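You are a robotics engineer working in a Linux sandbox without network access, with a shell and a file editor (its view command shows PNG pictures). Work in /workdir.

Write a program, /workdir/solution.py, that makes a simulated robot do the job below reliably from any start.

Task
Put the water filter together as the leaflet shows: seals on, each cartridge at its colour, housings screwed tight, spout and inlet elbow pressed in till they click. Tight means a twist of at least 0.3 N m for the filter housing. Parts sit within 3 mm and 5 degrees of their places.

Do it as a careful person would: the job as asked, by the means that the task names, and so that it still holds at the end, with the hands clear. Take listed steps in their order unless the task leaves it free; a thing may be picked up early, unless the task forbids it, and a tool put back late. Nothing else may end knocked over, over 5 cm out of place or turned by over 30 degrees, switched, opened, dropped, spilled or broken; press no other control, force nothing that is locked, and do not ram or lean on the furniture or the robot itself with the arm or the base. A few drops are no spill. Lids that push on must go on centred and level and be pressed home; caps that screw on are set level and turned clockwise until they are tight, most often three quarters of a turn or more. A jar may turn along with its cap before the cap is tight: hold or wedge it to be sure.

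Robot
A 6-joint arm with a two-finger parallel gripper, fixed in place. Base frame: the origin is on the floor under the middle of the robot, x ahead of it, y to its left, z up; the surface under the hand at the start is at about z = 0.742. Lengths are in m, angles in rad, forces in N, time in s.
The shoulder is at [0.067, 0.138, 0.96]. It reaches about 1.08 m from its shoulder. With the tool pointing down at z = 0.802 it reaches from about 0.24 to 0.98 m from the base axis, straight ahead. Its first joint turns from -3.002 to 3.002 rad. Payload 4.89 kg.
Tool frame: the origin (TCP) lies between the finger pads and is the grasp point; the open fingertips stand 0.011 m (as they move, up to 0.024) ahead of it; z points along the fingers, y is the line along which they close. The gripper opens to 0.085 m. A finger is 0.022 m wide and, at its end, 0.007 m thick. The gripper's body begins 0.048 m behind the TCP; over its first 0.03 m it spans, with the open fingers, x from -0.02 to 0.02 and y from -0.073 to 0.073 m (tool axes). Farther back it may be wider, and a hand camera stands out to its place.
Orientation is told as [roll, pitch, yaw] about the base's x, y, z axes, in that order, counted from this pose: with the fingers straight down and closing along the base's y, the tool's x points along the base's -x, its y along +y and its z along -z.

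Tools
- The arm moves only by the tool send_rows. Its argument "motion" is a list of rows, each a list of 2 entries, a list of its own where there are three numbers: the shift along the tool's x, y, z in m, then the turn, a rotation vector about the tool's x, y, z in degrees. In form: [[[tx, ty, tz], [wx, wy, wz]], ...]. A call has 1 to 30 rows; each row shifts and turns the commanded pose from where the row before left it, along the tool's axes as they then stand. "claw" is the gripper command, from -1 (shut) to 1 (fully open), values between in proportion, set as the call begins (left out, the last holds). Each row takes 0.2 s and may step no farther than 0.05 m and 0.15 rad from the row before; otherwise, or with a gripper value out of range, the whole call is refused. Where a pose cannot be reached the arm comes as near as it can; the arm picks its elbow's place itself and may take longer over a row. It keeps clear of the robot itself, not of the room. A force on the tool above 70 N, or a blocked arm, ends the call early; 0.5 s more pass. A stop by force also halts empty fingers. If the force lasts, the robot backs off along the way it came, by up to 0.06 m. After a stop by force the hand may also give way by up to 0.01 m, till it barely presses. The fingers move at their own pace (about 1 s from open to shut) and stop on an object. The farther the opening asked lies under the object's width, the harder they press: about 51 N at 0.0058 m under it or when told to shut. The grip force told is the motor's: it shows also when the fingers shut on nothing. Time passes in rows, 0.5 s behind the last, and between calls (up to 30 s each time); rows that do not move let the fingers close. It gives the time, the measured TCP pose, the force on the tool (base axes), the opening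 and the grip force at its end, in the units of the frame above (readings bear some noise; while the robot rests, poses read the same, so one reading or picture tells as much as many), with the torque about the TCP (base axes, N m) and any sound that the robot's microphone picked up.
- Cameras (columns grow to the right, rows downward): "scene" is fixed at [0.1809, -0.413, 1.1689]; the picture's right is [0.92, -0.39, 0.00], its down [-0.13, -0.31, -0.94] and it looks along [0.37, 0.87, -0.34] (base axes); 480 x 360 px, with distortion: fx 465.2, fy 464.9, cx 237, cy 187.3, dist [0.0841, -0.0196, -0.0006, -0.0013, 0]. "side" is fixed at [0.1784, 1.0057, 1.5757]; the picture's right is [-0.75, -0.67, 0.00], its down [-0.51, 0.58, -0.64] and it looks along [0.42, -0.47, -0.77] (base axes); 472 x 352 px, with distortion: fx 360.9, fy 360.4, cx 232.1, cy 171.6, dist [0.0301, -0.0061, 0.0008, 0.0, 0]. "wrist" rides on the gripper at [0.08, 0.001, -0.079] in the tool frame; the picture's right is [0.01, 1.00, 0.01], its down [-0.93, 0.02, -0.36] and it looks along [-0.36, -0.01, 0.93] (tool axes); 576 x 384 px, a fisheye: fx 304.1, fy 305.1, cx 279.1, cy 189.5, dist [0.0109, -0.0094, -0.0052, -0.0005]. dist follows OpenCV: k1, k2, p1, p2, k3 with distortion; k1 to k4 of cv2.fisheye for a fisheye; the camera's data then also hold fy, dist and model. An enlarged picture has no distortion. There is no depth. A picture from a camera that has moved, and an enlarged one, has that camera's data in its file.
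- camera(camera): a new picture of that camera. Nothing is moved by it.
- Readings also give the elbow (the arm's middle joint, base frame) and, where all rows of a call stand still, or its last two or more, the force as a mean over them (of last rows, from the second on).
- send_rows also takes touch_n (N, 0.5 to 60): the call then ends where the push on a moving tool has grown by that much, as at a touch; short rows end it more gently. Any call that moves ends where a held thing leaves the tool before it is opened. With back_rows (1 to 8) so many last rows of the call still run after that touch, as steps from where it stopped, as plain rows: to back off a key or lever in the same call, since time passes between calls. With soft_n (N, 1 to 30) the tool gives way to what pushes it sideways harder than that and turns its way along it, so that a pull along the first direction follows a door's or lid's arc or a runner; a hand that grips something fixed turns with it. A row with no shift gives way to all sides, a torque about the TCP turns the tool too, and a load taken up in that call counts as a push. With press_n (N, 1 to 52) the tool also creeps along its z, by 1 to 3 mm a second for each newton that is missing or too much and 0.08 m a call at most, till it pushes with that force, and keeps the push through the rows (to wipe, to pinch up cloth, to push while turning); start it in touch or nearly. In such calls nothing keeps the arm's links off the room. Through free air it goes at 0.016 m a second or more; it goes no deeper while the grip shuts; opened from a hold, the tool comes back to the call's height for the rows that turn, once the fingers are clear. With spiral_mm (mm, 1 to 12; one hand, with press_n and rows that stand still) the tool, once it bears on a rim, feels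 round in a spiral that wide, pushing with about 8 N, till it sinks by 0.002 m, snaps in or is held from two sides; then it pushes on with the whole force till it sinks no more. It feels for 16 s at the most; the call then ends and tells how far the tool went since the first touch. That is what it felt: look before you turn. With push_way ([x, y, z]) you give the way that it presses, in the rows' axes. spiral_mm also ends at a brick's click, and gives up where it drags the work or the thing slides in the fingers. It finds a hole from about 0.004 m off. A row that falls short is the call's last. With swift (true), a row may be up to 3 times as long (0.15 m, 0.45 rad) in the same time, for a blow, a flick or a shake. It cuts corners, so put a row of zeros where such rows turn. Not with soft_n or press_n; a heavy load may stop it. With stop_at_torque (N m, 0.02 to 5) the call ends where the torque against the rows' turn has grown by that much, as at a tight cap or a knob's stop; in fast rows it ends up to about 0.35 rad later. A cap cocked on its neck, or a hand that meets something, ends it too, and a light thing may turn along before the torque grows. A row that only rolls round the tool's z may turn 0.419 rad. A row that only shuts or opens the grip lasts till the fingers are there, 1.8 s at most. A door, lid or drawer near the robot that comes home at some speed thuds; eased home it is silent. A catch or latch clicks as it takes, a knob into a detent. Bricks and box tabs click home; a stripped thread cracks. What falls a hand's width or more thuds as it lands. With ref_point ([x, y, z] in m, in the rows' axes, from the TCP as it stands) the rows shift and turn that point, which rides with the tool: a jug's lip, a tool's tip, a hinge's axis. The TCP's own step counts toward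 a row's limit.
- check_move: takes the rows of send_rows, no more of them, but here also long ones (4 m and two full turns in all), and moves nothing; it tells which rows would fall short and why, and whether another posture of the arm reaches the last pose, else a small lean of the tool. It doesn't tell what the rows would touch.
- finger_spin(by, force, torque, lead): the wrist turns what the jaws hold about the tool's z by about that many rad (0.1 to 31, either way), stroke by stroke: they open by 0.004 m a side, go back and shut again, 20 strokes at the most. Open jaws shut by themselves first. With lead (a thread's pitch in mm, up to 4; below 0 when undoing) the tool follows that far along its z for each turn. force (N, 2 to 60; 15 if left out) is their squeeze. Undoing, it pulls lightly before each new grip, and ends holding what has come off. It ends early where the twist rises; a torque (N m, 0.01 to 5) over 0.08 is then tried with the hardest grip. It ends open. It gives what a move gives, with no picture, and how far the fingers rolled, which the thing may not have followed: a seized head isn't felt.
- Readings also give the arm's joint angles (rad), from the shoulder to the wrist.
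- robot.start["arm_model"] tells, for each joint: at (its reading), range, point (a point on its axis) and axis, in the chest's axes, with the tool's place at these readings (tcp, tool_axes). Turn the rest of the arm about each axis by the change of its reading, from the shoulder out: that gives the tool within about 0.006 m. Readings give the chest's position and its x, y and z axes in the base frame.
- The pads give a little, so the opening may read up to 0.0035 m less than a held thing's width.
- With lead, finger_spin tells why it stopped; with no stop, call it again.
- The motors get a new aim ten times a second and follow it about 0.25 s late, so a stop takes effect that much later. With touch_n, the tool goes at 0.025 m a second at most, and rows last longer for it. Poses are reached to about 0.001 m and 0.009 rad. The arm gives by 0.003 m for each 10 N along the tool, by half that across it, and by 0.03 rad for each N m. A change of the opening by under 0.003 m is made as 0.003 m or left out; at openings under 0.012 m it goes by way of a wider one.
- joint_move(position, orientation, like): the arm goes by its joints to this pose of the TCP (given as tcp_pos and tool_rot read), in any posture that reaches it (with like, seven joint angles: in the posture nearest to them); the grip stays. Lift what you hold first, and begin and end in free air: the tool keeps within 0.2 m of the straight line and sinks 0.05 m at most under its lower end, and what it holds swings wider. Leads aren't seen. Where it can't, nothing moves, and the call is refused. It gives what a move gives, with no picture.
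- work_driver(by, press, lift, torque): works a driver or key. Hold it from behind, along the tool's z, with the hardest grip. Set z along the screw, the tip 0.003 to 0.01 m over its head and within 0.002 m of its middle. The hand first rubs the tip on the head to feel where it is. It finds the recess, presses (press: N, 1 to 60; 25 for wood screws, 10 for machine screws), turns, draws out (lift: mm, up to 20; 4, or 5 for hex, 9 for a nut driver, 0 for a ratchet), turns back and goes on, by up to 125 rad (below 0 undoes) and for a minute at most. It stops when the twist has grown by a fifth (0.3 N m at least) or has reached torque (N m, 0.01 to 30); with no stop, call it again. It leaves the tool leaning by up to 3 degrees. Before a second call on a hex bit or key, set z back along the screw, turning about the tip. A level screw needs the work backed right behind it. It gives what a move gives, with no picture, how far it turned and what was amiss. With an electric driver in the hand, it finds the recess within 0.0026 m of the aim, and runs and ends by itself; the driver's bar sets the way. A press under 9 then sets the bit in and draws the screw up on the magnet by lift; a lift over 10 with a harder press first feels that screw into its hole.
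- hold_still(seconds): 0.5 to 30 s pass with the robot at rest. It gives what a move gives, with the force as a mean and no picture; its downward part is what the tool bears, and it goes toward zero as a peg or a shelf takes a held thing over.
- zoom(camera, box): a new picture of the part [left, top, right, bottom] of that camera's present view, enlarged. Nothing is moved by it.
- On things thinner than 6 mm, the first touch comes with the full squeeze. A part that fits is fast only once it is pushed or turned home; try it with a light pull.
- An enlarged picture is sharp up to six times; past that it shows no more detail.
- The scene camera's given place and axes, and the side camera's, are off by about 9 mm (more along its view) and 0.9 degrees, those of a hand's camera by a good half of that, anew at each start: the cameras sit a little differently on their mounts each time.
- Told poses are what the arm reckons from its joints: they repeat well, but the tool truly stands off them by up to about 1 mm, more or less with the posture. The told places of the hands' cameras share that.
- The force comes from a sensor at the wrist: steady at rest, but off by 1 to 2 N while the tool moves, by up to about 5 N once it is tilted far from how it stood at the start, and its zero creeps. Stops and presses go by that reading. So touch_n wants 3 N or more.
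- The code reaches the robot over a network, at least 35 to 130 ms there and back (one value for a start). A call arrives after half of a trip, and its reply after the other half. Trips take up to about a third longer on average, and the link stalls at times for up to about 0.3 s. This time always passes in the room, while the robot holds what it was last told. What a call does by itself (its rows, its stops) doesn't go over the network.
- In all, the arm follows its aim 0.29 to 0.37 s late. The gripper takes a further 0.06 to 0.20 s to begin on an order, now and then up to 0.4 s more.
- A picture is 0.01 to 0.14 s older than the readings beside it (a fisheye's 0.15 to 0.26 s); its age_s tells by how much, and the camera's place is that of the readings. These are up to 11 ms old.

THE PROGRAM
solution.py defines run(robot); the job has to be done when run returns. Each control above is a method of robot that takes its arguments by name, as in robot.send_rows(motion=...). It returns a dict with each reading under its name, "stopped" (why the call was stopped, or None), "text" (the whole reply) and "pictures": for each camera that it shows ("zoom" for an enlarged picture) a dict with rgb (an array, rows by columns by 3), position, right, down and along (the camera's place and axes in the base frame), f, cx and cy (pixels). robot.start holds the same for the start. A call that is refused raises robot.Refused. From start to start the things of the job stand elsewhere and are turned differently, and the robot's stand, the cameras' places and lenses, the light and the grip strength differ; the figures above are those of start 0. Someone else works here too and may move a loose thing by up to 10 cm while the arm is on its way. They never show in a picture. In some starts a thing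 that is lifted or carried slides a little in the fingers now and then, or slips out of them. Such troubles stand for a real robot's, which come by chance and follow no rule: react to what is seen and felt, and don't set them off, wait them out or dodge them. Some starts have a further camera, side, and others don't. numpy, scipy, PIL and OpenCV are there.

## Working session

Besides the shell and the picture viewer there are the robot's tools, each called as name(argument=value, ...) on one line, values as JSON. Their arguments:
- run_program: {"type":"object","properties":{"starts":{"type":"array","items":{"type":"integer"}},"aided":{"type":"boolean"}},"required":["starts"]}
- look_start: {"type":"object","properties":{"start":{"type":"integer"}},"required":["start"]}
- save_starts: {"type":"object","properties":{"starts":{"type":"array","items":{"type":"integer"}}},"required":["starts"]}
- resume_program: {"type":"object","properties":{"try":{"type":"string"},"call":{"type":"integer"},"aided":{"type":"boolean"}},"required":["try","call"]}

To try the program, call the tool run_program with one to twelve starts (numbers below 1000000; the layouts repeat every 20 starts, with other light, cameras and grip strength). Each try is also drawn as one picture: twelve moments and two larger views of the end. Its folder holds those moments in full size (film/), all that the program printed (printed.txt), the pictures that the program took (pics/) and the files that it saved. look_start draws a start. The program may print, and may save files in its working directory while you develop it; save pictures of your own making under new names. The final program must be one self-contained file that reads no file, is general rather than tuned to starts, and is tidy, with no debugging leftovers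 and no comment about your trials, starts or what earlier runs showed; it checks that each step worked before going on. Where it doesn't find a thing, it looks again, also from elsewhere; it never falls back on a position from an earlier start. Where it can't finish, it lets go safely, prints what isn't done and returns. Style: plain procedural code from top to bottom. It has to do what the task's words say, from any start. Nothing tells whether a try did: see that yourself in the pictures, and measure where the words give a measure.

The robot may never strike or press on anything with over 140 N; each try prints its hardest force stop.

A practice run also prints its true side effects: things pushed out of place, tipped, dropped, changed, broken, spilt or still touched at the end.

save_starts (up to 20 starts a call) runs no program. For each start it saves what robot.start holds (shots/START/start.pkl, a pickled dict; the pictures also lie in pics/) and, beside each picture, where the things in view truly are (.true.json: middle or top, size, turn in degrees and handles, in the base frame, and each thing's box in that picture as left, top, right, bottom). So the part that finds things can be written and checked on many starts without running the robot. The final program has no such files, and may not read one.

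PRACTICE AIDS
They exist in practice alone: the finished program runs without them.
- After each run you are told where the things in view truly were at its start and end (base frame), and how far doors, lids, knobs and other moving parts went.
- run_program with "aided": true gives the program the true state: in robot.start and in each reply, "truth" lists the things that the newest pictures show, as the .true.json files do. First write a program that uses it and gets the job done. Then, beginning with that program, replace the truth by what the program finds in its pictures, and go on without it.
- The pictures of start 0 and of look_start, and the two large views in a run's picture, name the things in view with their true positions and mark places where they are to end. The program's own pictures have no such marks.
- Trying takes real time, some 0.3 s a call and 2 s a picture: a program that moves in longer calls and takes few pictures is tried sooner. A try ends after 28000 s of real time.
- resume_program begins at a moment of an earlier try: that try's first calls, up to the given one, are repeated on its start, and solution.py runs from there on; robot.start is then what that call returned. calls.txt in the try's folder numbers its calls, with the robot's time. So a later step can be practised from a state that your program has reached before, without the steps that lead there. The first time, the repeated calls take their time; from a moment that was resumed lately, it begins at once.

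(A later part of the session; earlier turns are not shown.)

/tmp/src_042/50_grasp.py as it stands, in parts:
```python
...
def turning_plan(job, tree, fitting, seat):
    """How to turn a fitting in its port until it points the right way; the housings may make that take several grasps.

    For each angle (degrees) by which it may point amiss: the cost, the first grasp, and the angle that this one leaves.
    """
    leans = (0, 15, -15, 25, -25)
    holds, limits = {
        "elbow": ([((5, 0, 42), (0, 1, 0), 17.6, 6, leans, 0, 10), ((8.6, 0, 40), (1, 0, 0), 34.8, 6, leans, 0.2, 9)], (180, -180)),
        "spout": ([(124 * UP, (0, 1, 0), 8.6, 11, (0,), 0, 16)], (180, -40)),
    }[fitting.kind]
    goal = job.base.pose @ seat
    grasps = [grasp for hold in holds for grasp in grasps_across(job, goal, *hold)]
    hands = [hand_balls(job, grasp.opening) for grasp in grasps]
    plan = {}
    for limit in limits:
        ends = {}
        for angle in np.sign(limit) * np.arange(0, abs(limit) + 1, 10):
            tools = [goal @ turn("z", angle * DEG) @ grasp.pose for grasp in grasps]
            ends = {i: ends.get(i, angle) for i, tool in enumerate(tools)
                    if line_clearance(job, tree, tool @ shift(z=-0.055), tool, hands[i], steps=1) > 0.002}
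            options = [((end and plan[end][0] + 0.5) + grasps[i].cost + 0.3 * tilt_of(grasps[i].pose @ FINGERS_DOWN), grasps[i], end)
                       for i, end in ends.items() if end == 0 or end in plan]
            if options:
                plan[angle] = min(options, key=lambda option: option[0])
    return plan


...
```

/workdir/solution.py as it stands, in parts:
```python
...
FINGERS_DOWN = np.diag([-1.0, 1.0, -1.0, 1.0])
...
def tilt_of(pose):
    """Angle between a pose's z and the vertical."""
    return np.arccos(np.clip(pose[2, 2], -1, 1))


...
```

```bash
cd /workdir && cat src/*.py | cmp - solution.py && echo "solution.py is the clean build"; python dev/smoke.py names; awk 'length>130 {print FILENAME":"FNR": "length}' src/*.py; ls runs | tail -3; for d in runs/042_start281 runs/042_start283; do tail -2 $d/log.txt | cut -c1-200; done; cat src/36_search.py
```

```text
solution.py is the clean build
src/50_grasp.py:80: 132
src/50_grasp.py:93: 133
042_start297
042_start298
042_start299
1549 c916   seated (-0.1 -0.0 -0.6) t1 [0.2, -0.9, -0.2]
1549 c916   turn 0.6 0.71
1715 c1043   seated (-0.0 0.0 -0.1) t1 [-0.1, 0.1, -0.2]
1715 c1043   turn -1.1 0.76
# ---------------------------------------------------------------- finding a part by its colours

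# Redness, blueness and brightness counted from white, and how far each may stray.
PAINTS = {
    "white": ((0.0, -0.01, -0.1), (0.05, 0.06, 0.26)), "blue": ((-0.55, 0.57, -0.9), (0.22, 0.16, 0.45)),
    "black": ((0.0, 0.04, -1.6), (0.08, 0.08, 0.3)), "red": ((0.7, -0.28, -0.9), (0.22, 0.16, 0.4)),
    "wood": ((0.2, -0.34, -0.55), (0.08, 0.1, 0.4)), "pale blue": ((-0.17, 0.1, -0.3), (0.06, 0.07, 0.17)),
    "grey": ((-0.03, -0.05, -0.7), (0.08, 0.12, 0.4)),
}


def beads(path, radius, *paints):
    """Places along a path where a part of this radius shows one of these paints."""
    path = np.array(path, float)
    return SimpleNamespace(points=(path[1:] + path[:-1]) / 2, ways=unit(np.diff(path, axis=0)),
                           radius=radius, paints=paints)


def upward(low, high, count):
    return np.linspace(low * UP, high * UP, count + 1)


def looks_of(thing):
    """What to look for; the search starts where the first entry's paint is seen."""
    clear = ("glassy", "grey", "white", "pale blue")
    return {
        "seal": [beads(26.2 * spokes(UP, 12)[np.arange(13) % 12] + 2 * UP, 2, "red")],
        "cartridge": [beads(upward(8, 88, 6), 18, thing.colour), beads(upward(0, 96, 9), 18, thing.colour, "grey")],
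        "housing": [beads(upward(0, 104, 9), 26, *clear), beads(upward(1, 17, 3), 27, "pale blue")],
        "holder": [beads([(x, 0, 12) for x in np.linspace(-40, 40, 6)], 42, "wood"),
                   beads([(0, y, 12) for y in np.linspace(-44, 44, 6)], 38, "wood")],
        "elbow": [beads(upward(17, 49, 4), 8.8, "white"), beads(upward(1, 15, 2), 5, "white", "grey"),
                  beads([(12, 0, 40), (20, 0, 40)], 7.4, "white", "grey"), beads([(24, 0, 40), (26, 0, 40)], 5.9, "blue")],
        "spout": [beads(upward(17, 52, 4), 11, "chrome"), beads(upward(2, 14, 1), 5, "chrome")]
        + [beads(path, 4.4, "chrome") for path in (upward(60, 117, 4), TUBE[1:5], TUBE[4:])],
        "base": [beads([(x, 0, -8) for x in np.linspace(-170, 170, 9)], 58, "white")]
        + [beads(upward(6, 18, 1) + [x, 0, 0], 10, "blue") for x in PORT_X.values()]
        + [beads([(x, -41, 0) for x in np.linspace(-120, 120, 10)], 8, "blue", "black")],
    }[thing.kind]


def gleam(job, view):
    """How much each pixel looks like chrome: narrow and colourless, or streaked light and dark. A lone edge is no streak."""
    blur = float(0.003 * view.focal[0] / (view.told[2, 3] - job.table))
    slopes = [cv2.Sobel(np.log(view.rgb.mean(2) + 15), -1, *order) for order in ((1, 0), (0, 1))]
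    total, across, down = (cv2.GaussianBlur(image, (0, 0), blur) for image in (np.hypot(*slopes), *slopes))
    streaks = (total - np.hypot(across, down)) * np.sqrt(blur)
    streaked = np.tanh(np.maximum(streaks - np.median(streaks), 0)) * (1 - painted(job, view, "red", "blue"))
    broad = cv2.GaussianBlur(painted(job, view, "table", "glassy", "wood"), (0, 0), 5 * blur) < 0.28
    narrow = painted(job, view, "grey", "white", "black") * ~ndimage.maximum_filter(broad, int(10 * blur))
    return 0.5 * narrow + 0.6 * streaked


def painted(job, view, *paints):
    """How likely each pixel is to show one of the paints."""
    if view.odds is None:
        strays = {name: (view.tint - np.float32(job.white + middle)) / np.float32(spread)
                  for name, (middle, spread) in PAINTS.items()}
        strays["table"] = (view.off_table - np.float32([0, 0, -0.03])) / np.float32([0.026, 0.024, 0.07])
        view.odds = {name: (1 + np.einsum("ijk,ijk->ij", stray, stray) / 8) ** -6 for name, stray in strays.items()}
        edges = np.hypot(cv2.Sobel(view.rgb, -1, 1, 0), cv2.Sobel(view.rgb, -1, 0, 1)).mean(2) > 8 * view.grain
        gap = 0.018 * view.focal[0]
        glassy = ndimage.distance_transform_edt(ndimage.distance_transform_edt(~edges) < gap) > gap + 2.5
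        view.odds["glassy"] = 10 * view.odds["table"] * glassy + 0.002      # the table, seen through or mirrored
        view.odds["table"] *= 10 * ~glassy
        total = sum(view.odds.values())
        wood, table = (ndimage.maximum_filter(view.odds[name] > 0.7 * total, 7) for name in ("wood", "table"))
        view.odds = {name: np.float16(odds / total * (name in ("wood", "table", "red", "blue") or ~(wood & table)))
                     for name, odds in view.odds.items()}                   # where the two meet they blend to grey
        view.odds["chrome"] = np.float16(gleam(job, view))
    return sum(np.float32(view.odds[name]) for name in paints)


def likeness(job, looks, poses, views):
    """For each pose, how much more of a part's paints the views show inside its outline than beside it."""
    total = 0
    for look in looks:
        ends = np.stack([look.points, look.points + look.ways]) * job.mm
        ends = np.einsum("pij,ebj->epbi", poses[:, :3, :3], ends) + poses[:, None, :3, 3]
        offsets = np.array([-0.6, 0, 0.6, -1.1, 1.1]) * look.radius + [0, 0, 0, -4, 4]
        contrast, weight = 0, 0.5
        for view in views:
            local = apply(inv(eye_of(job, view)), ends).astype(np.float32)
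            place, ahead = pixels(view, local)
            across = unit(ahead - place)[..., ::-1] * [1, -1] * view.focal * job.mm / norm(local[0], axis=2)[..., None]
            paint, seen = np.moveaxis(sampled(view.sought[look.paints], place + offsets[:, None, None, None] * across), -1, 0)
            contrast += seen.min(0) * (paint[:3].mean(0) - 0.6 * paint[3:].max(0) - 0.4 * paint[3:].mean(0))
            weight += seen.min(0)
        total += np.sqrt(np.maximum((contrast / weight).mean(1), 0) + 0.02)
    return (total / len(looks)) ** 2 - 0.02


def stirred(poses, pivot, distance, angle, random):
    """The poses, each shifted and turned about a point of the part at random; half of them stay as level as they are."""
    size = random.random((len(poses), 1)) + 0.2
    level = random.random((len(poses), 1)) < 0.5
    rotations = Rotation.from_rotvec(random.normal(size=(len(poses), 3)) * angle * size * (1 - level * [1, 1, 0]))
    result = poses.copy()
    result[:, :3, :3] = rotations.as_matrix() @ poses[:, :3, :3]
    result[:, :3, 3] += ((poses - result)[:, :3, :3] @ pivot
                         + random.normal(size=(len(poses), 3)) * distance * size * (1 - level * UP))
    return result


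def climb(job, poses, pivot, first, last, rate):
    """Lets many poses climb towards a better rating, dropping the worse ones as it goes.

    first and last tell how many poses a round keeps and how far it shifts and turns them.
    rate gives back the poses, which it may amend, and their ratings.
    """
    scores = np.full(len(poses), -np.inf)
    for keep, distance, angle in np.geomspace(first, last, 13):
        young = np.repeat(poses, max(300 // len(poses), 5), 0)
        young, fitness = rate(stirred(young, pivot, distance, angle, job.random))
        best = fitness.reshape(len(poses), -1).argmax(1) + np.arange(0, len(young), len(young) // len(poses))
        poses = np.where((fitness[best] > scores)[:, None, None], young[best], poses)
        scores = np.maximum(fitness[best], scores)
        order = np.argsort(-scores)[:round(keep)]
        poses, scores = poses[order], scores[order]
    return scores, poses


def likeliest_poses(job, thing, spot, views):
    """The poses round a spot in which a part best matches the paints in the views, with their likeness."""
    looks = looks_of(thing)
    sideways = [turn("x", np.pi / 2), turn("x", -np.pi / 2)] * 2
    rests = [np.eye(4)] + {"base": [], "seal": [], "holder": [turn("x", np.pi)],
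                           "housing": sideways + [turn("x", np.pi)]}.get(thing.kind, sideways)
    pivot, size = looks[0].points.mean(0) * job.mm, 0.004 + 0.08 * np.ptp(looks[0].points) * MM

    def rate(poses):
        chance = job.random.random((3, len(poses), 1))
        if thing.kind in BOXES:
            poses[:, :3, 2] = np.sign(poses[:, :3, 2] * UP)
            poses[:, :3, 0] = unit(poses[:, :3, 0] * (1 - UP))
            poses[:, :3, 1] = np.cross(poses[:, :3, 2], poses[:, :3, 0])
        else:
            poses[:, :3, :3] @= Rotation.from_rotvec(2 * np.pi * chance[0] * (chance[1] < 0.15) * UP).as_matrix()
        gap = lowest(job, thing.kind, poses) - job.table
        drop = np.where((chance[2, :, 0] < 0.25) | (thing.kind in BOXES), gap, np.minimum(gap, 0))
        poses[:, 2, 3] -= drop
        aslant = abs(poses[:, 2, 2]) * norm(poses[:, 2, :2], axis=1)
        return poses, likeness(job, looks, poses, views) - 0.8 * (gap - drop) - 0.2 * aslant

    anchors = [pivot] + [look.points.mean(0) * job.mm for look in looks[2:] if thing.kind == "spout"]
    seeds = np.array([shift(*spot) @ turn("z", 2 * np.pi * i / 300) @ rests[i % len(rests)] @ shift(*-anchor)
                      for anchor in anchors for i in range(300)])
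    return zip(*climb(job, seeds, pivot, (100, size, 0.1 if thing.kind in BOXES else 0.25), (2, 0.0015, 0.03), rate))


def along_edges(job, thing, views):
    """The pose within a centimetre or so of a thing's in which its outline runs along the most edges."""
    sights = []
    for view in views:
        across, down = (cv2.Sobel(view.rgb, -1, *order) / (8 * view.grain) for order in ((1, 0), (0, 1)))
        grain = np.stack([across ** 2, across * down, down ** 2], -1).mean(2)
        grain *= (showing(job, view, thing) / (4 + grain[..., 0] + grain[..., 2]))[..., None]
        edges, eye = seen_outline(job, thing, view)
        place, ahead = (project(job, view, on_part(job, thing.pose, edges[:, :3] + way)) for way in (0, edges[:, 3:6]))
        x, y = unit(ahead - place).T
        sights.append((view, edges[:, :3] * job.mm, np.c_[y * y - 0.25, -2 * x * y, x * x - 0.25],
                       cv2.GaussianBlur(grain, (0, 0), 0.6 * view.focal[0] / norm(eye))))

    def rate(poses):
        total = 0
        for view, points, weights, image in sights:
            local = inv(eye_of(job, view)) @ poses
            places = pixels(view, points @ local[:, :3, :3].transpose(0, 2, 1) + local[:, None, :3, 3])
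            total += (sampled(image, places) * weights).sum((1, 2))
        return poses, total

    pivot = MIDDLES[thing.kind] * job.mm
    return climb(job, np.array([thing.pose] * 100), pivot, (100, 0.005, 0.08), (2, 0.0005, 0.01), rate)[1][0]


def views_of(job, point, views):
    """The five views that have a point nearest to the middle of what the fingers leave free."""
    return sorted(views, key=lambda view: norm(project(job, view, point) - view.centre + [0, 40]))[:5]


def candidates(job, thing, views, tries, centre=None, reach=np.inf):
    """Where a thing may lie and the views that show it there, the likeliest first. What other things explain is left out."""
    looks = looks_of(thing)
    known = [other for other in others(job, thing) if other.kind not in (*BOXES, "seal")]
    hem, faintest, count = (0.055, 0.002, 30) if thing.kind == "spout" else (0, 0.01, tries)
    for view in views:
        shown = unhidden(job, view, known + view.held, margin=4) * over_table(job, view, hem)
        view.sought = {look.paints: np.float32(np.dstack([painted(job, view, *look.paints), shown])) for look in looks}
    size = max(looks[0].radius, 0.25 * np.ptp(looks[0].points)) * 0.7 * MM / CELL
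    heights = np.array([0.01, 0.025, 0.045, 0.075])
    layers = np.array([average(from_above(job, views, [view.sought[looks[0].paints].prod(2) for view in views], height))
                       for height in heights]) ** 2
    layers = np.array([cv2.GaussianBlur(layer, (0, 0), size) - 1.4 * cv2.GaussianBlur(layer, (0, 0), 2.5 * size)
                       for layer in layers])
    layer, row, column = np.nonzero((layers == ndimage.maximum_filter(layers, (3, 7, 7))) & (layers > faintest))
    spots = np.c_[GROUND[row, column], job.table + heights[layer]][np.argsort(-layers[layer, row, column])]
    spots = spots[within(job.table_edges, spots, 0.02) & (centre is None or norm(spots - centre, axis=1) < reach)]
    found = []
    for spot in spots[~taken(job, thing, spots, 6)][:count]:
        best = views_of(job, spot, views)
        found += [(score, pose, best) for score, pose in likeliest_poses(job, thing, spot, best)]
    guesses = []
    found = (entry for entry in sorted(found, key=lambda entry: -entry[0]) if has_room(job, posed(thing, entry[1]), 0.35))
    for score, pose, best in islice(found, max(tries, count // 2)):
        guess = fit(job, posed(thing, pose), best)
        guess.pose = above(guess.pose, max(job.table - lowest(job, thing.kind, guess.pose), 0))
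        guesses.append((score * guess.support, guess, best))
    return [(guess, best) for _, guess, best in sorted(guesses, key=lambda entry: -entry[0])]


def taken(job, thing, points, margin=0.0):
    """Which points lie in the leaflet, or in or within margin (mm) of another thing than this."""
    result = cKDTree(job.leaflet).query(points)[0] < 0.009
    for other in others(job, thing):
        twin = other.kind == thing.kind
        if twin or "seal" not in (other.kind, thing.kind):
            growth = -2 if other.kind == "holder" and not twin else margin
            result |= inside(other.kind, apply(inv(other.pose), points) / job.mm, growth, solid=True)
    return result


def can_rest(job, guess):
    """Whether a thing can be there: over the table, and no higher than the rack, a holder or the base would bear it."""
    middle = middle_of(job, guess)
    on_base = job.base.pose is not None and inside("base", apply(inv(job.base.pose), middle) / job.mm * (1 - UP), 20)
    height = (lowest(job, guess.kind, guess.pose) - job.table) / job.mm
    return within(job.table_edges, middle, -0.005) and -8 < height < (60 if on_base else 35)


def has_room(job, guess, overlap=0.2):
    """Whether a thing can rest there without being inside another."""
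    core = on_part(job, guess.pose, np.vstack([look.points for look in looks_of(guess)]))
    return can_rest(job, guess) and taken(job, guess, core, 3).mean() < overlap


def settled(job, thing):
    """The nearest pose in which a part stands or lies flat on the table."""
    axis = thing.pose[:3, 2]
    rest = unit(axis * (UP if abs(axis[2]) > 0.7 else 1 - UP))
    middle = shift(*middle_of(job, thing))
    pose = middle @ twist(unit(np.cross(axis, rest)) * np.arccos(min(axis @ rest, 1))) @ inv(middle) @ thing.pose
    return above(pose, job.table - lowest(job, thing.kind, pose))


def look_alikes(job, kind):
    """Changes of a part's pose that leave much of its outline where it is."""
    length = 2 * MIDDLES[kind][2] * job.mm
    slides = [shift(z=distance * MM) for distance in (0, 7, -7, 14, -14, 21, -21, -28)]
    flips = [shift(z=length) @ turn("x", np.pi) @ slide for slide in slides[:3]]
    rolls = [turn("z", angle * DEG) for angle in (8, -8, 20, -20, 45, -45, 90, -90, 135, -135, 180)]
    return {"cartridge": slides, "housing": slides + flips, "elbow": slides[:5] + rolls[2:],
            "spout": slides + rolls, "seal": slides[:3], "holder": rolls[:7] + [flips[0], flips[0] @ rolls[6]],
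            "base": rolls[:2] + rolls[-1:] + [shift(x * job.mm) for x in (15, -15, 30, -30, 85, -85)]}[kind]


def sockets(job, kind):
    """The places in which the stem of a fitting may stand: the holders and its port."""
    if kind not in PORT_X:
        return []
    feet = {"holder": 16 * UP, "base": (PORT_X[kind], 0, PORT_HEIGHT - STEM_LENGTH + 1)}
    return [on_part(job, thing.pose, feet[thing.kind]) for thing in others(job)
            if thing.kind in feet and thing.pose[2, 2] > 0.9]


def stood_up(job, spout, views):
    """From above, a standing spout shows little but its bend; yet it can only stand upright, in a socket."""
    facing = turn("z", heading(spout.pose[:3, 0]))
    foot = on_part(job, spout.pose, BEND[3]) - on_part(job, facing, BEND[3])
    foot = next((socket for socket in sockets(job, "spout") if norm(socket - foot) < 0.018), foot)
    starts = [shift(*foot) @ facing @ turn("z", angle * DEG) for angle in (0, 4, -4, 9, -9)]
    upright = max((fit(job, posed(spout, start), views, (0.5, 0.5, 1, 0.02, 0.02, 0.2), start) for start in starts),
                  key=lambda guess: guess.support)
    return upright if upright.support > spout.support - 0.2 else spout


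def polished(job, guess, views):
    """Fits a guess again and again, from poses that look much like it, while that meets more edges."""
    best = guess
    for _ in range(4):
        seed = best
        starts = [seed.pose @ change for change in look_alikes(job, guess.kind)]
        for start in [along_edges(job, seed, views), settled(job, seed)] + starts:
            if best.support > 0.88:
                break
            trial = fit(job, posed(seed, start), views, reach=4)
            if trial.support > best.support and lowest(job, trial.kind, trial.pose) > job.table - 4 * MM:
                best = trial
        if best.support < seed.support + 0.02:
            break
    return stood_up(job, best, views) if best.kind == "spout" and best.pose[2, 2] > 0.75 else best
```

```bash
cd /workdir && python - <<'E'
import ast,glob
before=ast.dump(ast.parse(open('solution.py').read()))
p='src/50_grasp.py'; s=open(p).read()
a='''        "elbow": ([((5, 0, 42), (0, 1, 0), 17.6, 6, leans, 0, 10), ((8.6, 0, 40), (1, 0, 0), 34.8, 6, leans, 0.2, 9)], (180, -180)),
'''
b='''        "elbow": ([((5, 0, 42), (0, 1, 0), 17.6, 6, leans, 0, 10), ((8.6, 0, 40), (1, 0, 0), 34.8, 6, leans, 0.2, 9)],
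                  (180, -180)),
'''
assert a in s; s=s.replace(a,b)
a='''0.3 * tilt_of(grasps[i].pose @ FINGERS_DOWN), grasps[i], end)
                       for i, end in ends.items() if end == 0 or end in plan]'''
b='''0.3 * tilt_of(grasps[i].pose @ FINGERS_DOWN),
                        grasps[i], end) for i, end in ends.items() if end == 0 or end in plan]'''
assert a in s; s=s.replace(a,b)
open(p,'w').write(s)
new=''.join(open(f).read() for f in sorted(glob.glob('src/*.py')))
assert ast.dump(ast.parse(new))==before
open('solution.py','w').write(new); print('same code,',new.count('\n'),'lines')
E
python -c "import solution; print(solution.run)"
```

```text
same code, 2026 lines
<function run at 0x7f5ce5c5df80>
```

run_program(starts=[5000,5002,5004,5005,5007,5008,5010,5011,5012,5014])

```text
start 5000: the program ran to its end; ended at 1623 s after 1036 calls; force stops 0; side effects: none; picture: runs/043_start5000/film.png
truly, at the start (base frame, m): filter base middle [0.572, 0.523, 0.771], turned -95.0 degrees; housing seal middle [0.716, 0.6, 0.76], turned -86.0 degrees; white filter cartridge middle [0.424, 0.643, 0.79], turned 133.0 degrees; housing seal middle [0.722, 0.526, 0.76], turned -86.0 degrees; blue filter cartridge middle [0.656, 0.789, 0.79], turned 106.0 degrees; housing seal middle [0.727, 0.453, 0.76], turned -86.0 degrees; black filter cartridge middle [0.444, 0.793, 0.79], turned -148.0 degrees; filter housing middle [0.531, 0.224, 0.77], turned -73.0 degrees; filter housing middle [0.721, 0.164, 0.77], turned 101.0 degrees; filter housing middle [0.776, 0.35, 0.77], turned 17.0 degrees; filter spout middle [0.566, 0.072, 0.759], turned -131.0 degrees; inlet elbow middle [0.815, 0.674, 0.751], turned 121.0 degrees
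truly, at the end (base frame, m): filter base middle [0.572, 0.522, 0.771], turned -95.0 degrees; housing seal middle [0.565, 0.437, 0.781], turned -75.0 degrees; white filter cartridge middle [0.579, 0.606, 0.826], turned 138.0 degrees; housing seal middle [0.572, 0.522, 0.781], turned -84.0 degrees; blue filter cartridge middle [0.572, 0.522, 0.826], turned 107.0 degrees; housing seal middle [0.58, 0.607, 0.781], turned -64.0 degrees; black filter cartridge middle [0.565, 0.438, 0.826], turned -148.0 degrees; filter housing middle [0.579, 0.607, 0.836], turned -126.0 degrees; filter housing middle [0.572, 0.522, 0.836], turned -71.0 degrees; filter housing middle [0.565, 0.438, 0.836], turned 70.0 degrees; filter spout middle [0.537, 0.375, 0.854], turned -96.0 degrees; inlet elbow middle [0.585, 0.68, 0.806], turned -94.0 degrees; spout holder middle [0.587, 0.068, 0.758], turned 95.0 degrees; seal holder middle [0.722, 0.526, 0.75], turned -86.0 degrees
Mishap with the housing: the housing is not where it was
The water filter is assembled.

start 5002: the program ran to its end; ended at 1406 s after 882 calls; force stops 0; side effects: none; picture: runs/043_start5002/film.png
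truly, at the start (base frame, m): filter base middle [0.625, -0.007, 0.771], turned -83.0 degrees; housing seal middle [0.776, 0.101, 0.76], turned -93.0 degrees; white filter cartridge middle [0.774, 0.218, 0.79], turned -77.0 degrees; housing seal middle [0.773, 0.029, 0.76], turned -93.0 degrees; blue filter cartridge middle [0.57, 0.253, 0.79], turned 125.0 degrees; housing seal middle [0.77, -0.042, 0.76], turned -93.0 degrees; black filter cartridge middle [0.845, 0.214, 0.79], turned 154.0 degrees; filter housing middle [0.48, -0.242, 0.769], turned -75.0 degrees; filter housing middle [0.57, -0.405, 0.769], turned 47.0 degrees; filter housing middle [0.708, -0.258, 0.769], turned -163.0 degrees; filter spout middle [0.815, -0.239, 0.751], turned -140.0 degrees; inlet elbow middle [0.934, 0.217, 0.75], turned -114.0 degrees
truly, at the end (base frame, m): filter base middle [0.625, -0.007, 0.771], turned -83.0 degrees; housing seal middle [0.626, -0.007, 0.78], turned -76.0 degrees; white filter cartridge middle [0.615, 0.077, 0.826], turned -78.0 degrees; housing seal middle [0.636, -0.092, 0.78], turned -72.0 degrees; blue filter cartridge middle [0.625, -0.007, 0.826], turned 119.0 degrees; housing seal middle [0.615, 0.077, 0.78], turned -116.0 degrees; black filter cartridge middle [0.636, -0.092, 0.826], turned 146.0 degrees; filter housing middle [0.635, -0.092, 0.835], turned 42.0 degrees; filter housing middle [0.614, 0.077, 0.835], turned 77.0 degrees; filter housing middle [0.625, -0.007, 0.835], turned 158.0 degrees; filter spout middle [0.621, -0.159, 0.854], turned -83.0 degrees; inlet elbow middle [0.605, 0.15, 0.805], turned -82.0 degrees; spout holder middle [0.843, -0.156, 0.758], turned -150.0 degrees; seal holder middle [0.775, 0.029, 0.75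], turned -92.0 degrees
The water filter is assembled.

start 5004: the program ran to its end; ended at 1549 s after 1015 calls; force stops 0; side effects: none; picture: runs/043_start5004/film.png
truly, at the start (base frame, m): filter base middle [0.669, 0.186, 0.765], turned 106.0 degrees; housing seal middle [0.856, 0.239, 0.756], turned -92.0 degrees; white filter cartridge middle [0.641, 0.51, 0.784], turned 5.0 degrees; housing seal middle [0.853, 0.169, 0.756], turned -92.0 degrees; blue filter cartridge middle [0.762, 0.289, 0.784], turned 175.0 degrees; housing seal middle [0.85, 0.098, 0.756], turned -92.0 degrees; black filter cartridge middle [0.611, 0.432, 0.784], turned -103.0 degrees; filter housing middle [0.517, -0.07, 0.764], turned 172.0 degrees; filter housing middle [0.879, 0.379, 0.764], turned 9.0 degrees; filter housing middle [0.82, -0.166, 0.764], turned -26.0 degrees; filter spout middle [0.839, -0.048, 0.754], turned -94.0 degrees; inlet elbow middle [0.596, -0.178, 0.759], turned 28.0 degrees; elbow holder middle [0.605, -0.217, 0.753], turned -47.0 degrees
truly, at the end (base frame, m): filter base middle [0.669, 0.186, 0.765], turned 106.0 degrees; housing seal middle [0.647, 0.265, 0.774], turned -78.0 degrees; white filter cartridge middle [0.692, 0.107, 0.819], turned -1.0 degrees; housing seal middle [0.691, 0.106, 0.774], turned -95.0 degrees; blue filter cartridge middle [0.669, 0.187, 0.819], turned 175.0 degrees; housing seal middle [0.669, 0.186, 0.774], turned -66.0 degrees; black filter cartridge middle [0.647, 0.266, 0.819], turned -116.0 degrees; filter housing middle [0.691, 0.106, 0.828], turned -6.0 degrees; filter housing middle [0.646, 0.266, 0.828], turned -177.0 degrees; filter housing middle [0.669, 0.186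, 0.828], turned 94.0 degrees; filter spout middle [0.651, 0.333, 0.846], turned 106.0 degrees; inlet elbow middle [0.71, 0.037, 0.799], turned 104.0 degrees; seal holder middle [0.853, 0.169, 0.746], turned -92.0 degrees
Mishap with the black cartridge: stopped in row 5: the held thing left the tool
Mishap with the spout: stopped in row 4: the held thing left the tool
The water filter is assembled.

start 5005: the program ran to its end; ended at 1682 s after 936 calls; force stops 0; side effects: none; picture: runs/043_start5005/film.png
truly, at the start (base frame, m): filter base middle [0.377, -0.457, 0.762], turned 130.0 degrees; housing seal middle [0.588, -0.609, 0.752], turned -130.0 degrees; white filter cartridge middle [0.517, -0.25, 0.782], turned 56.0 degrees; housing seal middle [0.54, -0.667, 0.752], turned -130.0 degrees; blue filter cartridge middle [0.623, -0.214, 0.782], turned -90.0 degrees; housing seal middle [0.492, -0.725, 0.752], turned -130.0 degrees; black filter cartridge middle [0.615, -0.425, 0.782], turned -55.0 degrees; filter housing middle [0.212, -0.609, 0.761], turned 42.0 degrees; filter housing middle [0.206, -0.822, 0.786], turned -153.0 degrees; filter housing middle [0.338, -0.701, 0.761], turned -128.0 degrees; filter spout middle [0.434, -0.846, 0.75], turned -79.0 degrees; inlet elbow middle [0.69, -0.543, 0.75], turned 60.0 degrees
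truly, at the end (base frame, m): filter base middle [0.377, -0.457, 0.762], turned 130.0 degrees; housing seal middle [0.432, -0.525, 0.772], turned -139.0 degrees; white filter cartridge middle [0.433, -0.525, 0.819], turned 50.0 degrees; housing seal middle [0.378, -0.458, 0.772], turned -135.0 degrees; blue filter cartridge middle [0.377, -0.457, 0.819], turned -95.0 degrees; housing seal middle [0.322, -0.391, 0.772], turned -109.0 degrees; black filter cartridge middle [0.321, -0.391, 0.819], turned -58.0 degrees; filter housing middle [0.377, -0.457, 0.828], turned 129.0 degrees; filter housing middle [0.321, -0.39, 0.828], turned 163.0 degrees; filter housing middle [0.433, -0.524, 0.828], turned -51.0 degrees; filter spout middle [0.296, -0.324, 0.847], turned 129.0 degrees; inlet elbow middle [0.482, -0.582, 0.797], turned 130.0 degrees
The water filter is assembled.

start 5007: the program ran to its end; ended at 1569 s after 987 calls; force stops 0; side effects: none; picture: runs/043_start5007/film.png
truly, at the start (base frame, m): filter base middle [0.329, -0.528, 0.765], turned -119.0 degrees; housing seal middle [0.487, -0.801, 0.757], turned -172.0 degrees; white filter cartridge middle [0.693, -0.651, 0.783], turned -51.0 degrees; housing seal middle [0.407, -0.813, 0.757], turned -172.0 degrees; blue filter cartridge middle [0.606, -0.589, 0.783], turned 6.0 degrees; housing seal middle [0.326, -0.824, 0.757], turned -172.0 degrees; black filter cartridge middle [0.555, -0.496, 0.783], turned 20.0 degrees; filter housing middle [0.142, -0.624, 0.764], turned -92.0 degrees; filter housing middle [0.005, -0.5, 0.764], turned 149.0 degrees; filter housing middle [0.086, -0.784, 0.764], turned 146.0 degrees; filter spout middle [0.223, -0.821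, 0.755], turned -20.0 degrees; inlet elbow middle [0.525, -0.665, 0.746], turned 49.0 degrees
truly, at the end (base frame, m): filter base middle [0.328, -0.527, 0.765], turned -119.0 degrees; housing seal middle [0.29, -0.596, 0.774], turned 165.0 degrees; white filter cartridge middle [0.367, -0.459, 0.817], turned -51.0 degrees; housing seal middle [0.328, -0.527, 0.774], turned -173.0 degrees; blue filter cartridge middle [0.328, -0.527, 0.816], turned 2.0 degrees; housing seal middle [0.367, -0.459, 0.774], turned -164.0 degrees; black filter cartridge middle [0.29, -0.595, 0.817], turned 23.0 degrees; filter housing middle [0.29, -0.596, 0.825], turned 16.0 degrees; filter housing middle [0.328, -0.527, 0.825], turned -75.0 degrees; filter housing middle [0.367, -0.459, 0.825], turned -73.0 degrees; filter spout middle [0.242, -0.639, 0.842], turned -118.0 degrees; inlet elbow middle [0.4, -0.399, 0.797], turned -120.0 degrees; spout holder middle [0.212, -0.793, 0.753], turned -168.0 degrees; seal holder middle [0.403, -0.815, 0.747], turned -172.0 degrees
Mishap with the spout: stopped in row 11: the held thing left the tool
The water filter is assembled.

start 5008: the program ran to its end; ended at 1527 s after 944 calls; force stops 0; side effects: none; picture: runs/043_start5008/film.png
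truly, at the start (base frame, m): filter base middle [0.502, 0.069, 0.767], turned -68.0 degrees; housing seal middle [0.68, 0.142, 0.757], turned -92.0 degrees; white filter cartridge middle [0.414, 0.353, 0.786], turned -118.0 degrees; housing seal middle [0.677, 0.067, 0.757], turned -92.0 degrees; blue filter cartridge middle [0.647, 0.361, 0.786], turned -91.0 degrees; housing seal middle [0.674, -0.008, 0.757], turned -92.0 degrees; black filter cartridge middle [0.69, 0.401, 0.786], turned 2.0 degrees; filter housing middle [0.471, -0.185, 0.766], turned -104.0 degrees; filter housing middle [0.366, -0.141, 0.766], turned 33.0 degrees; filter housing middle [0.556, -0.306, 0.766], turned 149.0 degrees; filter spout middle [0.705, -0.074, 0.762], turned -92.0 degrees; inlet elbow middle [0.732, 0.326, 0.748], turned 65.0 degrees; elbow holder middle [0.786, 0.345, 0.755], turned -147.0 degrees
truly, at the end (base frame, m): filter base middle [0.502, 0.068, 0.767], turned -68.0 degrees; housing seal middle [0.502, 0.067, 0.776], turned -93.0 degrees; white filter cartridge middle [0.472, 0.144, 0.82], turned -123.0 degrees; housing seal middle [0.472, 0.144, 0.776], turned -113.0 degrees; blue filter cartridge middle [0.502, 0.068, 0.82], turned -89.0 degrees; housing seal middle [0.533, -0.009, 0.776], turned -100.0 degrees; black filter cartridge middle [0.532, -0.008, 0.82], turned -2.0 degrees; filter housing middle [0.502, 0.068, 0.829], turned 84.0 degrees; filter housing middle [0.472, 0.143, 0.829], turned -153.0 degrees; filter housing middle [0.532, -0.008, 0.829], turned 1.0 degrees; filter spout middle [0.534, -0.073, 0.847], turned -70.0 degrees; inlet elbow middle [0.446, 0.209, 0.8], turned -68.0 degrees; spout holder middle [0.721, -0.151, 0.755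], turned -120.0 degrees; seal holder middle [0.677, 0.067, 0.747], turned -92.0 degrees
The water filter is assembled.

start 5010: the program ran to its end; ended at 1572 s after 917 calls; force stops 0; side effects: none; picture: runs/043_start5010/film.png
truly, at the start (base frame, m): filter base middle [0.393, 0.193, 0.777], turned 101.0 degrees; housing seal middle [0.657, 0.38, 0.768], turned -86.0 degrees; white filter cartridge middle [0.525, 0.375, 0.795], turned -38.0 degrees; housing seal middle [0.663, 0.301, 0.768], turned -86.0 degrees; blue filter cartridge middle [0.349, 0.442, 0.795], turned -131.0 degrees; housing seal middle [0.669, 0.223, 0.768], turned -86.0 degrees; black filter cartridge middle [0.401, 0.678, 0.795], turned 50.0 degrees; filter housing middle [0.364, -0.044, 0.775], turned -150.0 degrees; filter housing middle [0.618, -0.106, 0.775], turned 46.0 degrees; filter housing middle [0.508, -0.056, 0.775], turned -20.0 degrees; filter spout middle [0.569, 0.176, 0.758], turned 78.0 degrees; inlet elbow middle [0.612, 0.448, 0.758], turned 41.0 degrees; spout holder middle [0.724, 0.105, 0.765], turned -119.0 degrees
truly, at the end (base frame, m): 
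Mishap with the elbow: the elbow is not where it was
The water filter is assembled.

start 5011: the program ran to its end; ended at 1446 s after 882 calls; force stops 0; side effects: none; picture: runs/043_start5011/film.png
truly, at the start (base frame, m): filter base middle [0.436, -0.059, 0.77], turned -169.0 degrees; housing seal middle [0.733, -0.012, 0.761], turned -95.0 degrees; white filter cartridge middle [0.443, 0.119, 0.789], turned -22.0 degrees; housing seal middle [0.727, -0.081, 0.761], turned -95.0 degrees; blue filter cartridge middle [0.698, 0.25, 0.789], turned -103.0 degrees; housing seal middle [0.721, -0.15, 0.761], turned -95.0 degrees; black filter cartridge middle [0.595, 0.21, 0.789], turned -107.0 degrees; filter housing middle [0.493, -0.197, 0.769], turned 2.0 degrees; filter housing middle [0.537, -0.46, 0.769], turned 28.0 degrees; filter housing middle [0.604, -0.32, 0.793], turned -113.0 degrees; filter spout middle [0.718, -0.341, 0.756], turned -86.0 degrees; inlet elbow middle [0.674, 0.058, 0.75], turned 93.0 degrees; elbow holder middle [0.762, 0.117, 0.758], turned -82.0 degrees
truly, at the end (base frame, m): filter base middle [0.436, -0.057, 0.77], turned -171.0 degrees; housing seal middle [0.437, -0.058, 0.779], turned -84.0 degrees; white filter cartridge middle [0.518, -0.044, 0.824], turned -28.0 degrees; housing seal middle [0.356, -0.07, 0.779], turned -85.0 degrees; blue filter cartridge middle [0.437, -0.058, 0.824], turned -107.0 degrees; housing seal middle [0.518, -0.045, 0.779], turned -82.0 degrees; black filter cartridge middle [0.356, -0.071, 0.823], turned -103.0 degrees; filter housing middle [0.517, -0.044, 0.832], turned -42.0 degrees; filter housing middle [0.436, -0.057, 0.832], turned -56.0 degrees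; filter housing middle [0.355, -0.07, 0.832], turned -23.0 degrees; filter spout middle [0.291, -0.058, 0.85], turned -173.0 degrees; inlet elbow middle [0.587, -0.033, 0.803], turned -171.0 degrees
The water filter is assembled.

start 5012: the program ran to its end; ended at 2362 s after 1498 calls; force stops 0; side effects: none; picture: runs/043_start5012/film.png
truly, at the start (base frame, m): filter base middle [0.492, 0.266, 0.771], turned -110.0 degrees; housing seal middle [0.715, 0.378, 0.762], turned -74.0 degrees; white filter cartridge middle [0.464, 0.544, 0.788], turned -67.0 degrees; housing seal middle [0.737, 0.304, 0.762], turned -74.0 degrees; blue filter cartridge middle [0.549, 0.504, 0.788], turned 13.0 degrees; housing seal middle [0.759, 0.23, 0.762], turned -74.0 degrees; black filter cartridge middle [0.48, 0.626, 0.788], turned -25.0 degrees; filter housing middle [0.509, 0.041, 0.769], turned -47.0 degrees; filter housing middle [0.645, -0.164, 0.769], turned 1.0 degrees; filter housing middle [0.568, -0.063, 0.769], turned -125.0 degrees; filter spout middle [0.747, 0.09, 0.752], turned -46.0 degrees; inlet elbow middle [0.775, 0.465, 0.752], turned 156.0 degrees
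truly, at the end (base frame, m): filter base middle [0.493, 0.266, 0.771], turned -110.0 degrees; housing seal middle [0.467, 0.193, 0.779], turned 29.0 degrees; white filter cartridge middle [0.52, 0.34, 0.821], turned -74.0 degrees; housing seal middle [0.494, 0.266, 0.779], turned -78.0 degrees; blue filter cartridge middle [0.493, 0.266, 0.821], turned 12.0 degrees; housing seal middle [0.519, 0.339, 0.779], turned -88.0 degrees; black filter cartridge middle [0.466, 0.193, 0.821], turned -30.0 degrees; filter housing middle [0.493, 0.266, 0.83], turned 132.0 degrees; filter housing middle [0.466, 0.193, 0.83], turned 124.0 degrees; filter housing middle [0.519, 0.34, 0.83], turned 133.0 degrees; filter spout middle [0.426, 0.143, 0.847], turned -109.0 degrees; inlet elbow middle [0.543, 0.404, 0.802], turned -111.0 degrees
Mishap with the seal: stopped in row 19: the held thing left the tool
Mishap with the seal: the seal has slipped out
Mishap with the seal: the seal has slipped out
Mishap with the seal: the seal does not lie flat round its neck
Mishap with the elbow: stopped in row 6: the held thing left the tool
The water filter is assembled.

start 5014: the program ran to its end; ended at 1590 s after 959 calls; force stops 0; side effects: none; picture: runs/043_start5014/film.png
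truly, at the start (base frame, m): filter base middle [0.682, -0.08, 0.772], turned -121.0 degrees; housing seal middle [0.896, -0.058, 0.761], turned -105.0 degrees; white filter cartridge middle [0.805, 0.251, 0.79], turned 130.0 degrees; housing seal middle [0.877, -0.132, 0.761], turned -105.0 degrees; blue filter cartridge middle [0.612, 0.129, 0.79], turned -116.0 degrees; housing seal middle [0.858, -0.205, 0.761], turned -105.0 degrees; black filter cartridge middle [0.793, 0.187, 0.79], turned 155.0 degrees; filter housing middle [0.442, -0.352, 0.77], turned -141.0 degrees; filter housing middle [0.539, -0.415, 0.77], turned 54.0 degrees; filter housing middle [0.678, -0.359, 0.77], turned -166.0 degrees; filter spout middle [0.77, -0.319, 0.761], turned -170.0 degrees; inlet elbow middle [0.826, 0.066, 0.756], turned 140.0 degrees
truly, at the end (base frame, m): filter base middle [0.681, -0.08, 0.772], turned -121.0 degrees; housing seal middle [0.68, -0.081, 0.781], turned -96.0 degrees; white filter cartridge middle [0.723, -0.01, 0.825], turned 137.0 degrees; housing seal middle [0.639, -0.152, 0.781], turned -105.0 degrees; blue filter cartridge middle [0.681, -0.081, 0.825], turned -118.0 degrees; housing seal middle [0.723, -0.009, 0.781], turned -89.0 degrees; black filter cartridge middle [0.639, -0.151, 0.825], turned 161.0 degrees; filter housing middle [0.681, -0.08, 0.834], turned 7.0 degrees; filter housing middle [0.639, -0.151, 0.834], turned 78.0 degrees; filter housing middle [0.723, -0.009, 0.834], turned -98.0 degrees; filter spout middle [0.587, -0.195, 0.852], turned -118.0 degrees; inlet elbow middle [0.759, 0.052, 0.805], turned -121.0 degrees; spout holder middle [0.818, -0.36, 0.759], turned -122.0 degrees; seal holder middle [0.877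, -0.132, 0.751], turned -105.0 degrees; leaflet middle [1.015, -0.275, 0.873], turned -98.0 degrees; elbow holder middle [0.888, 0.086, 0.759], turned -76.0 degrees
Mishap with the housing: the housing is not where it was
The water filter is assembled.
```

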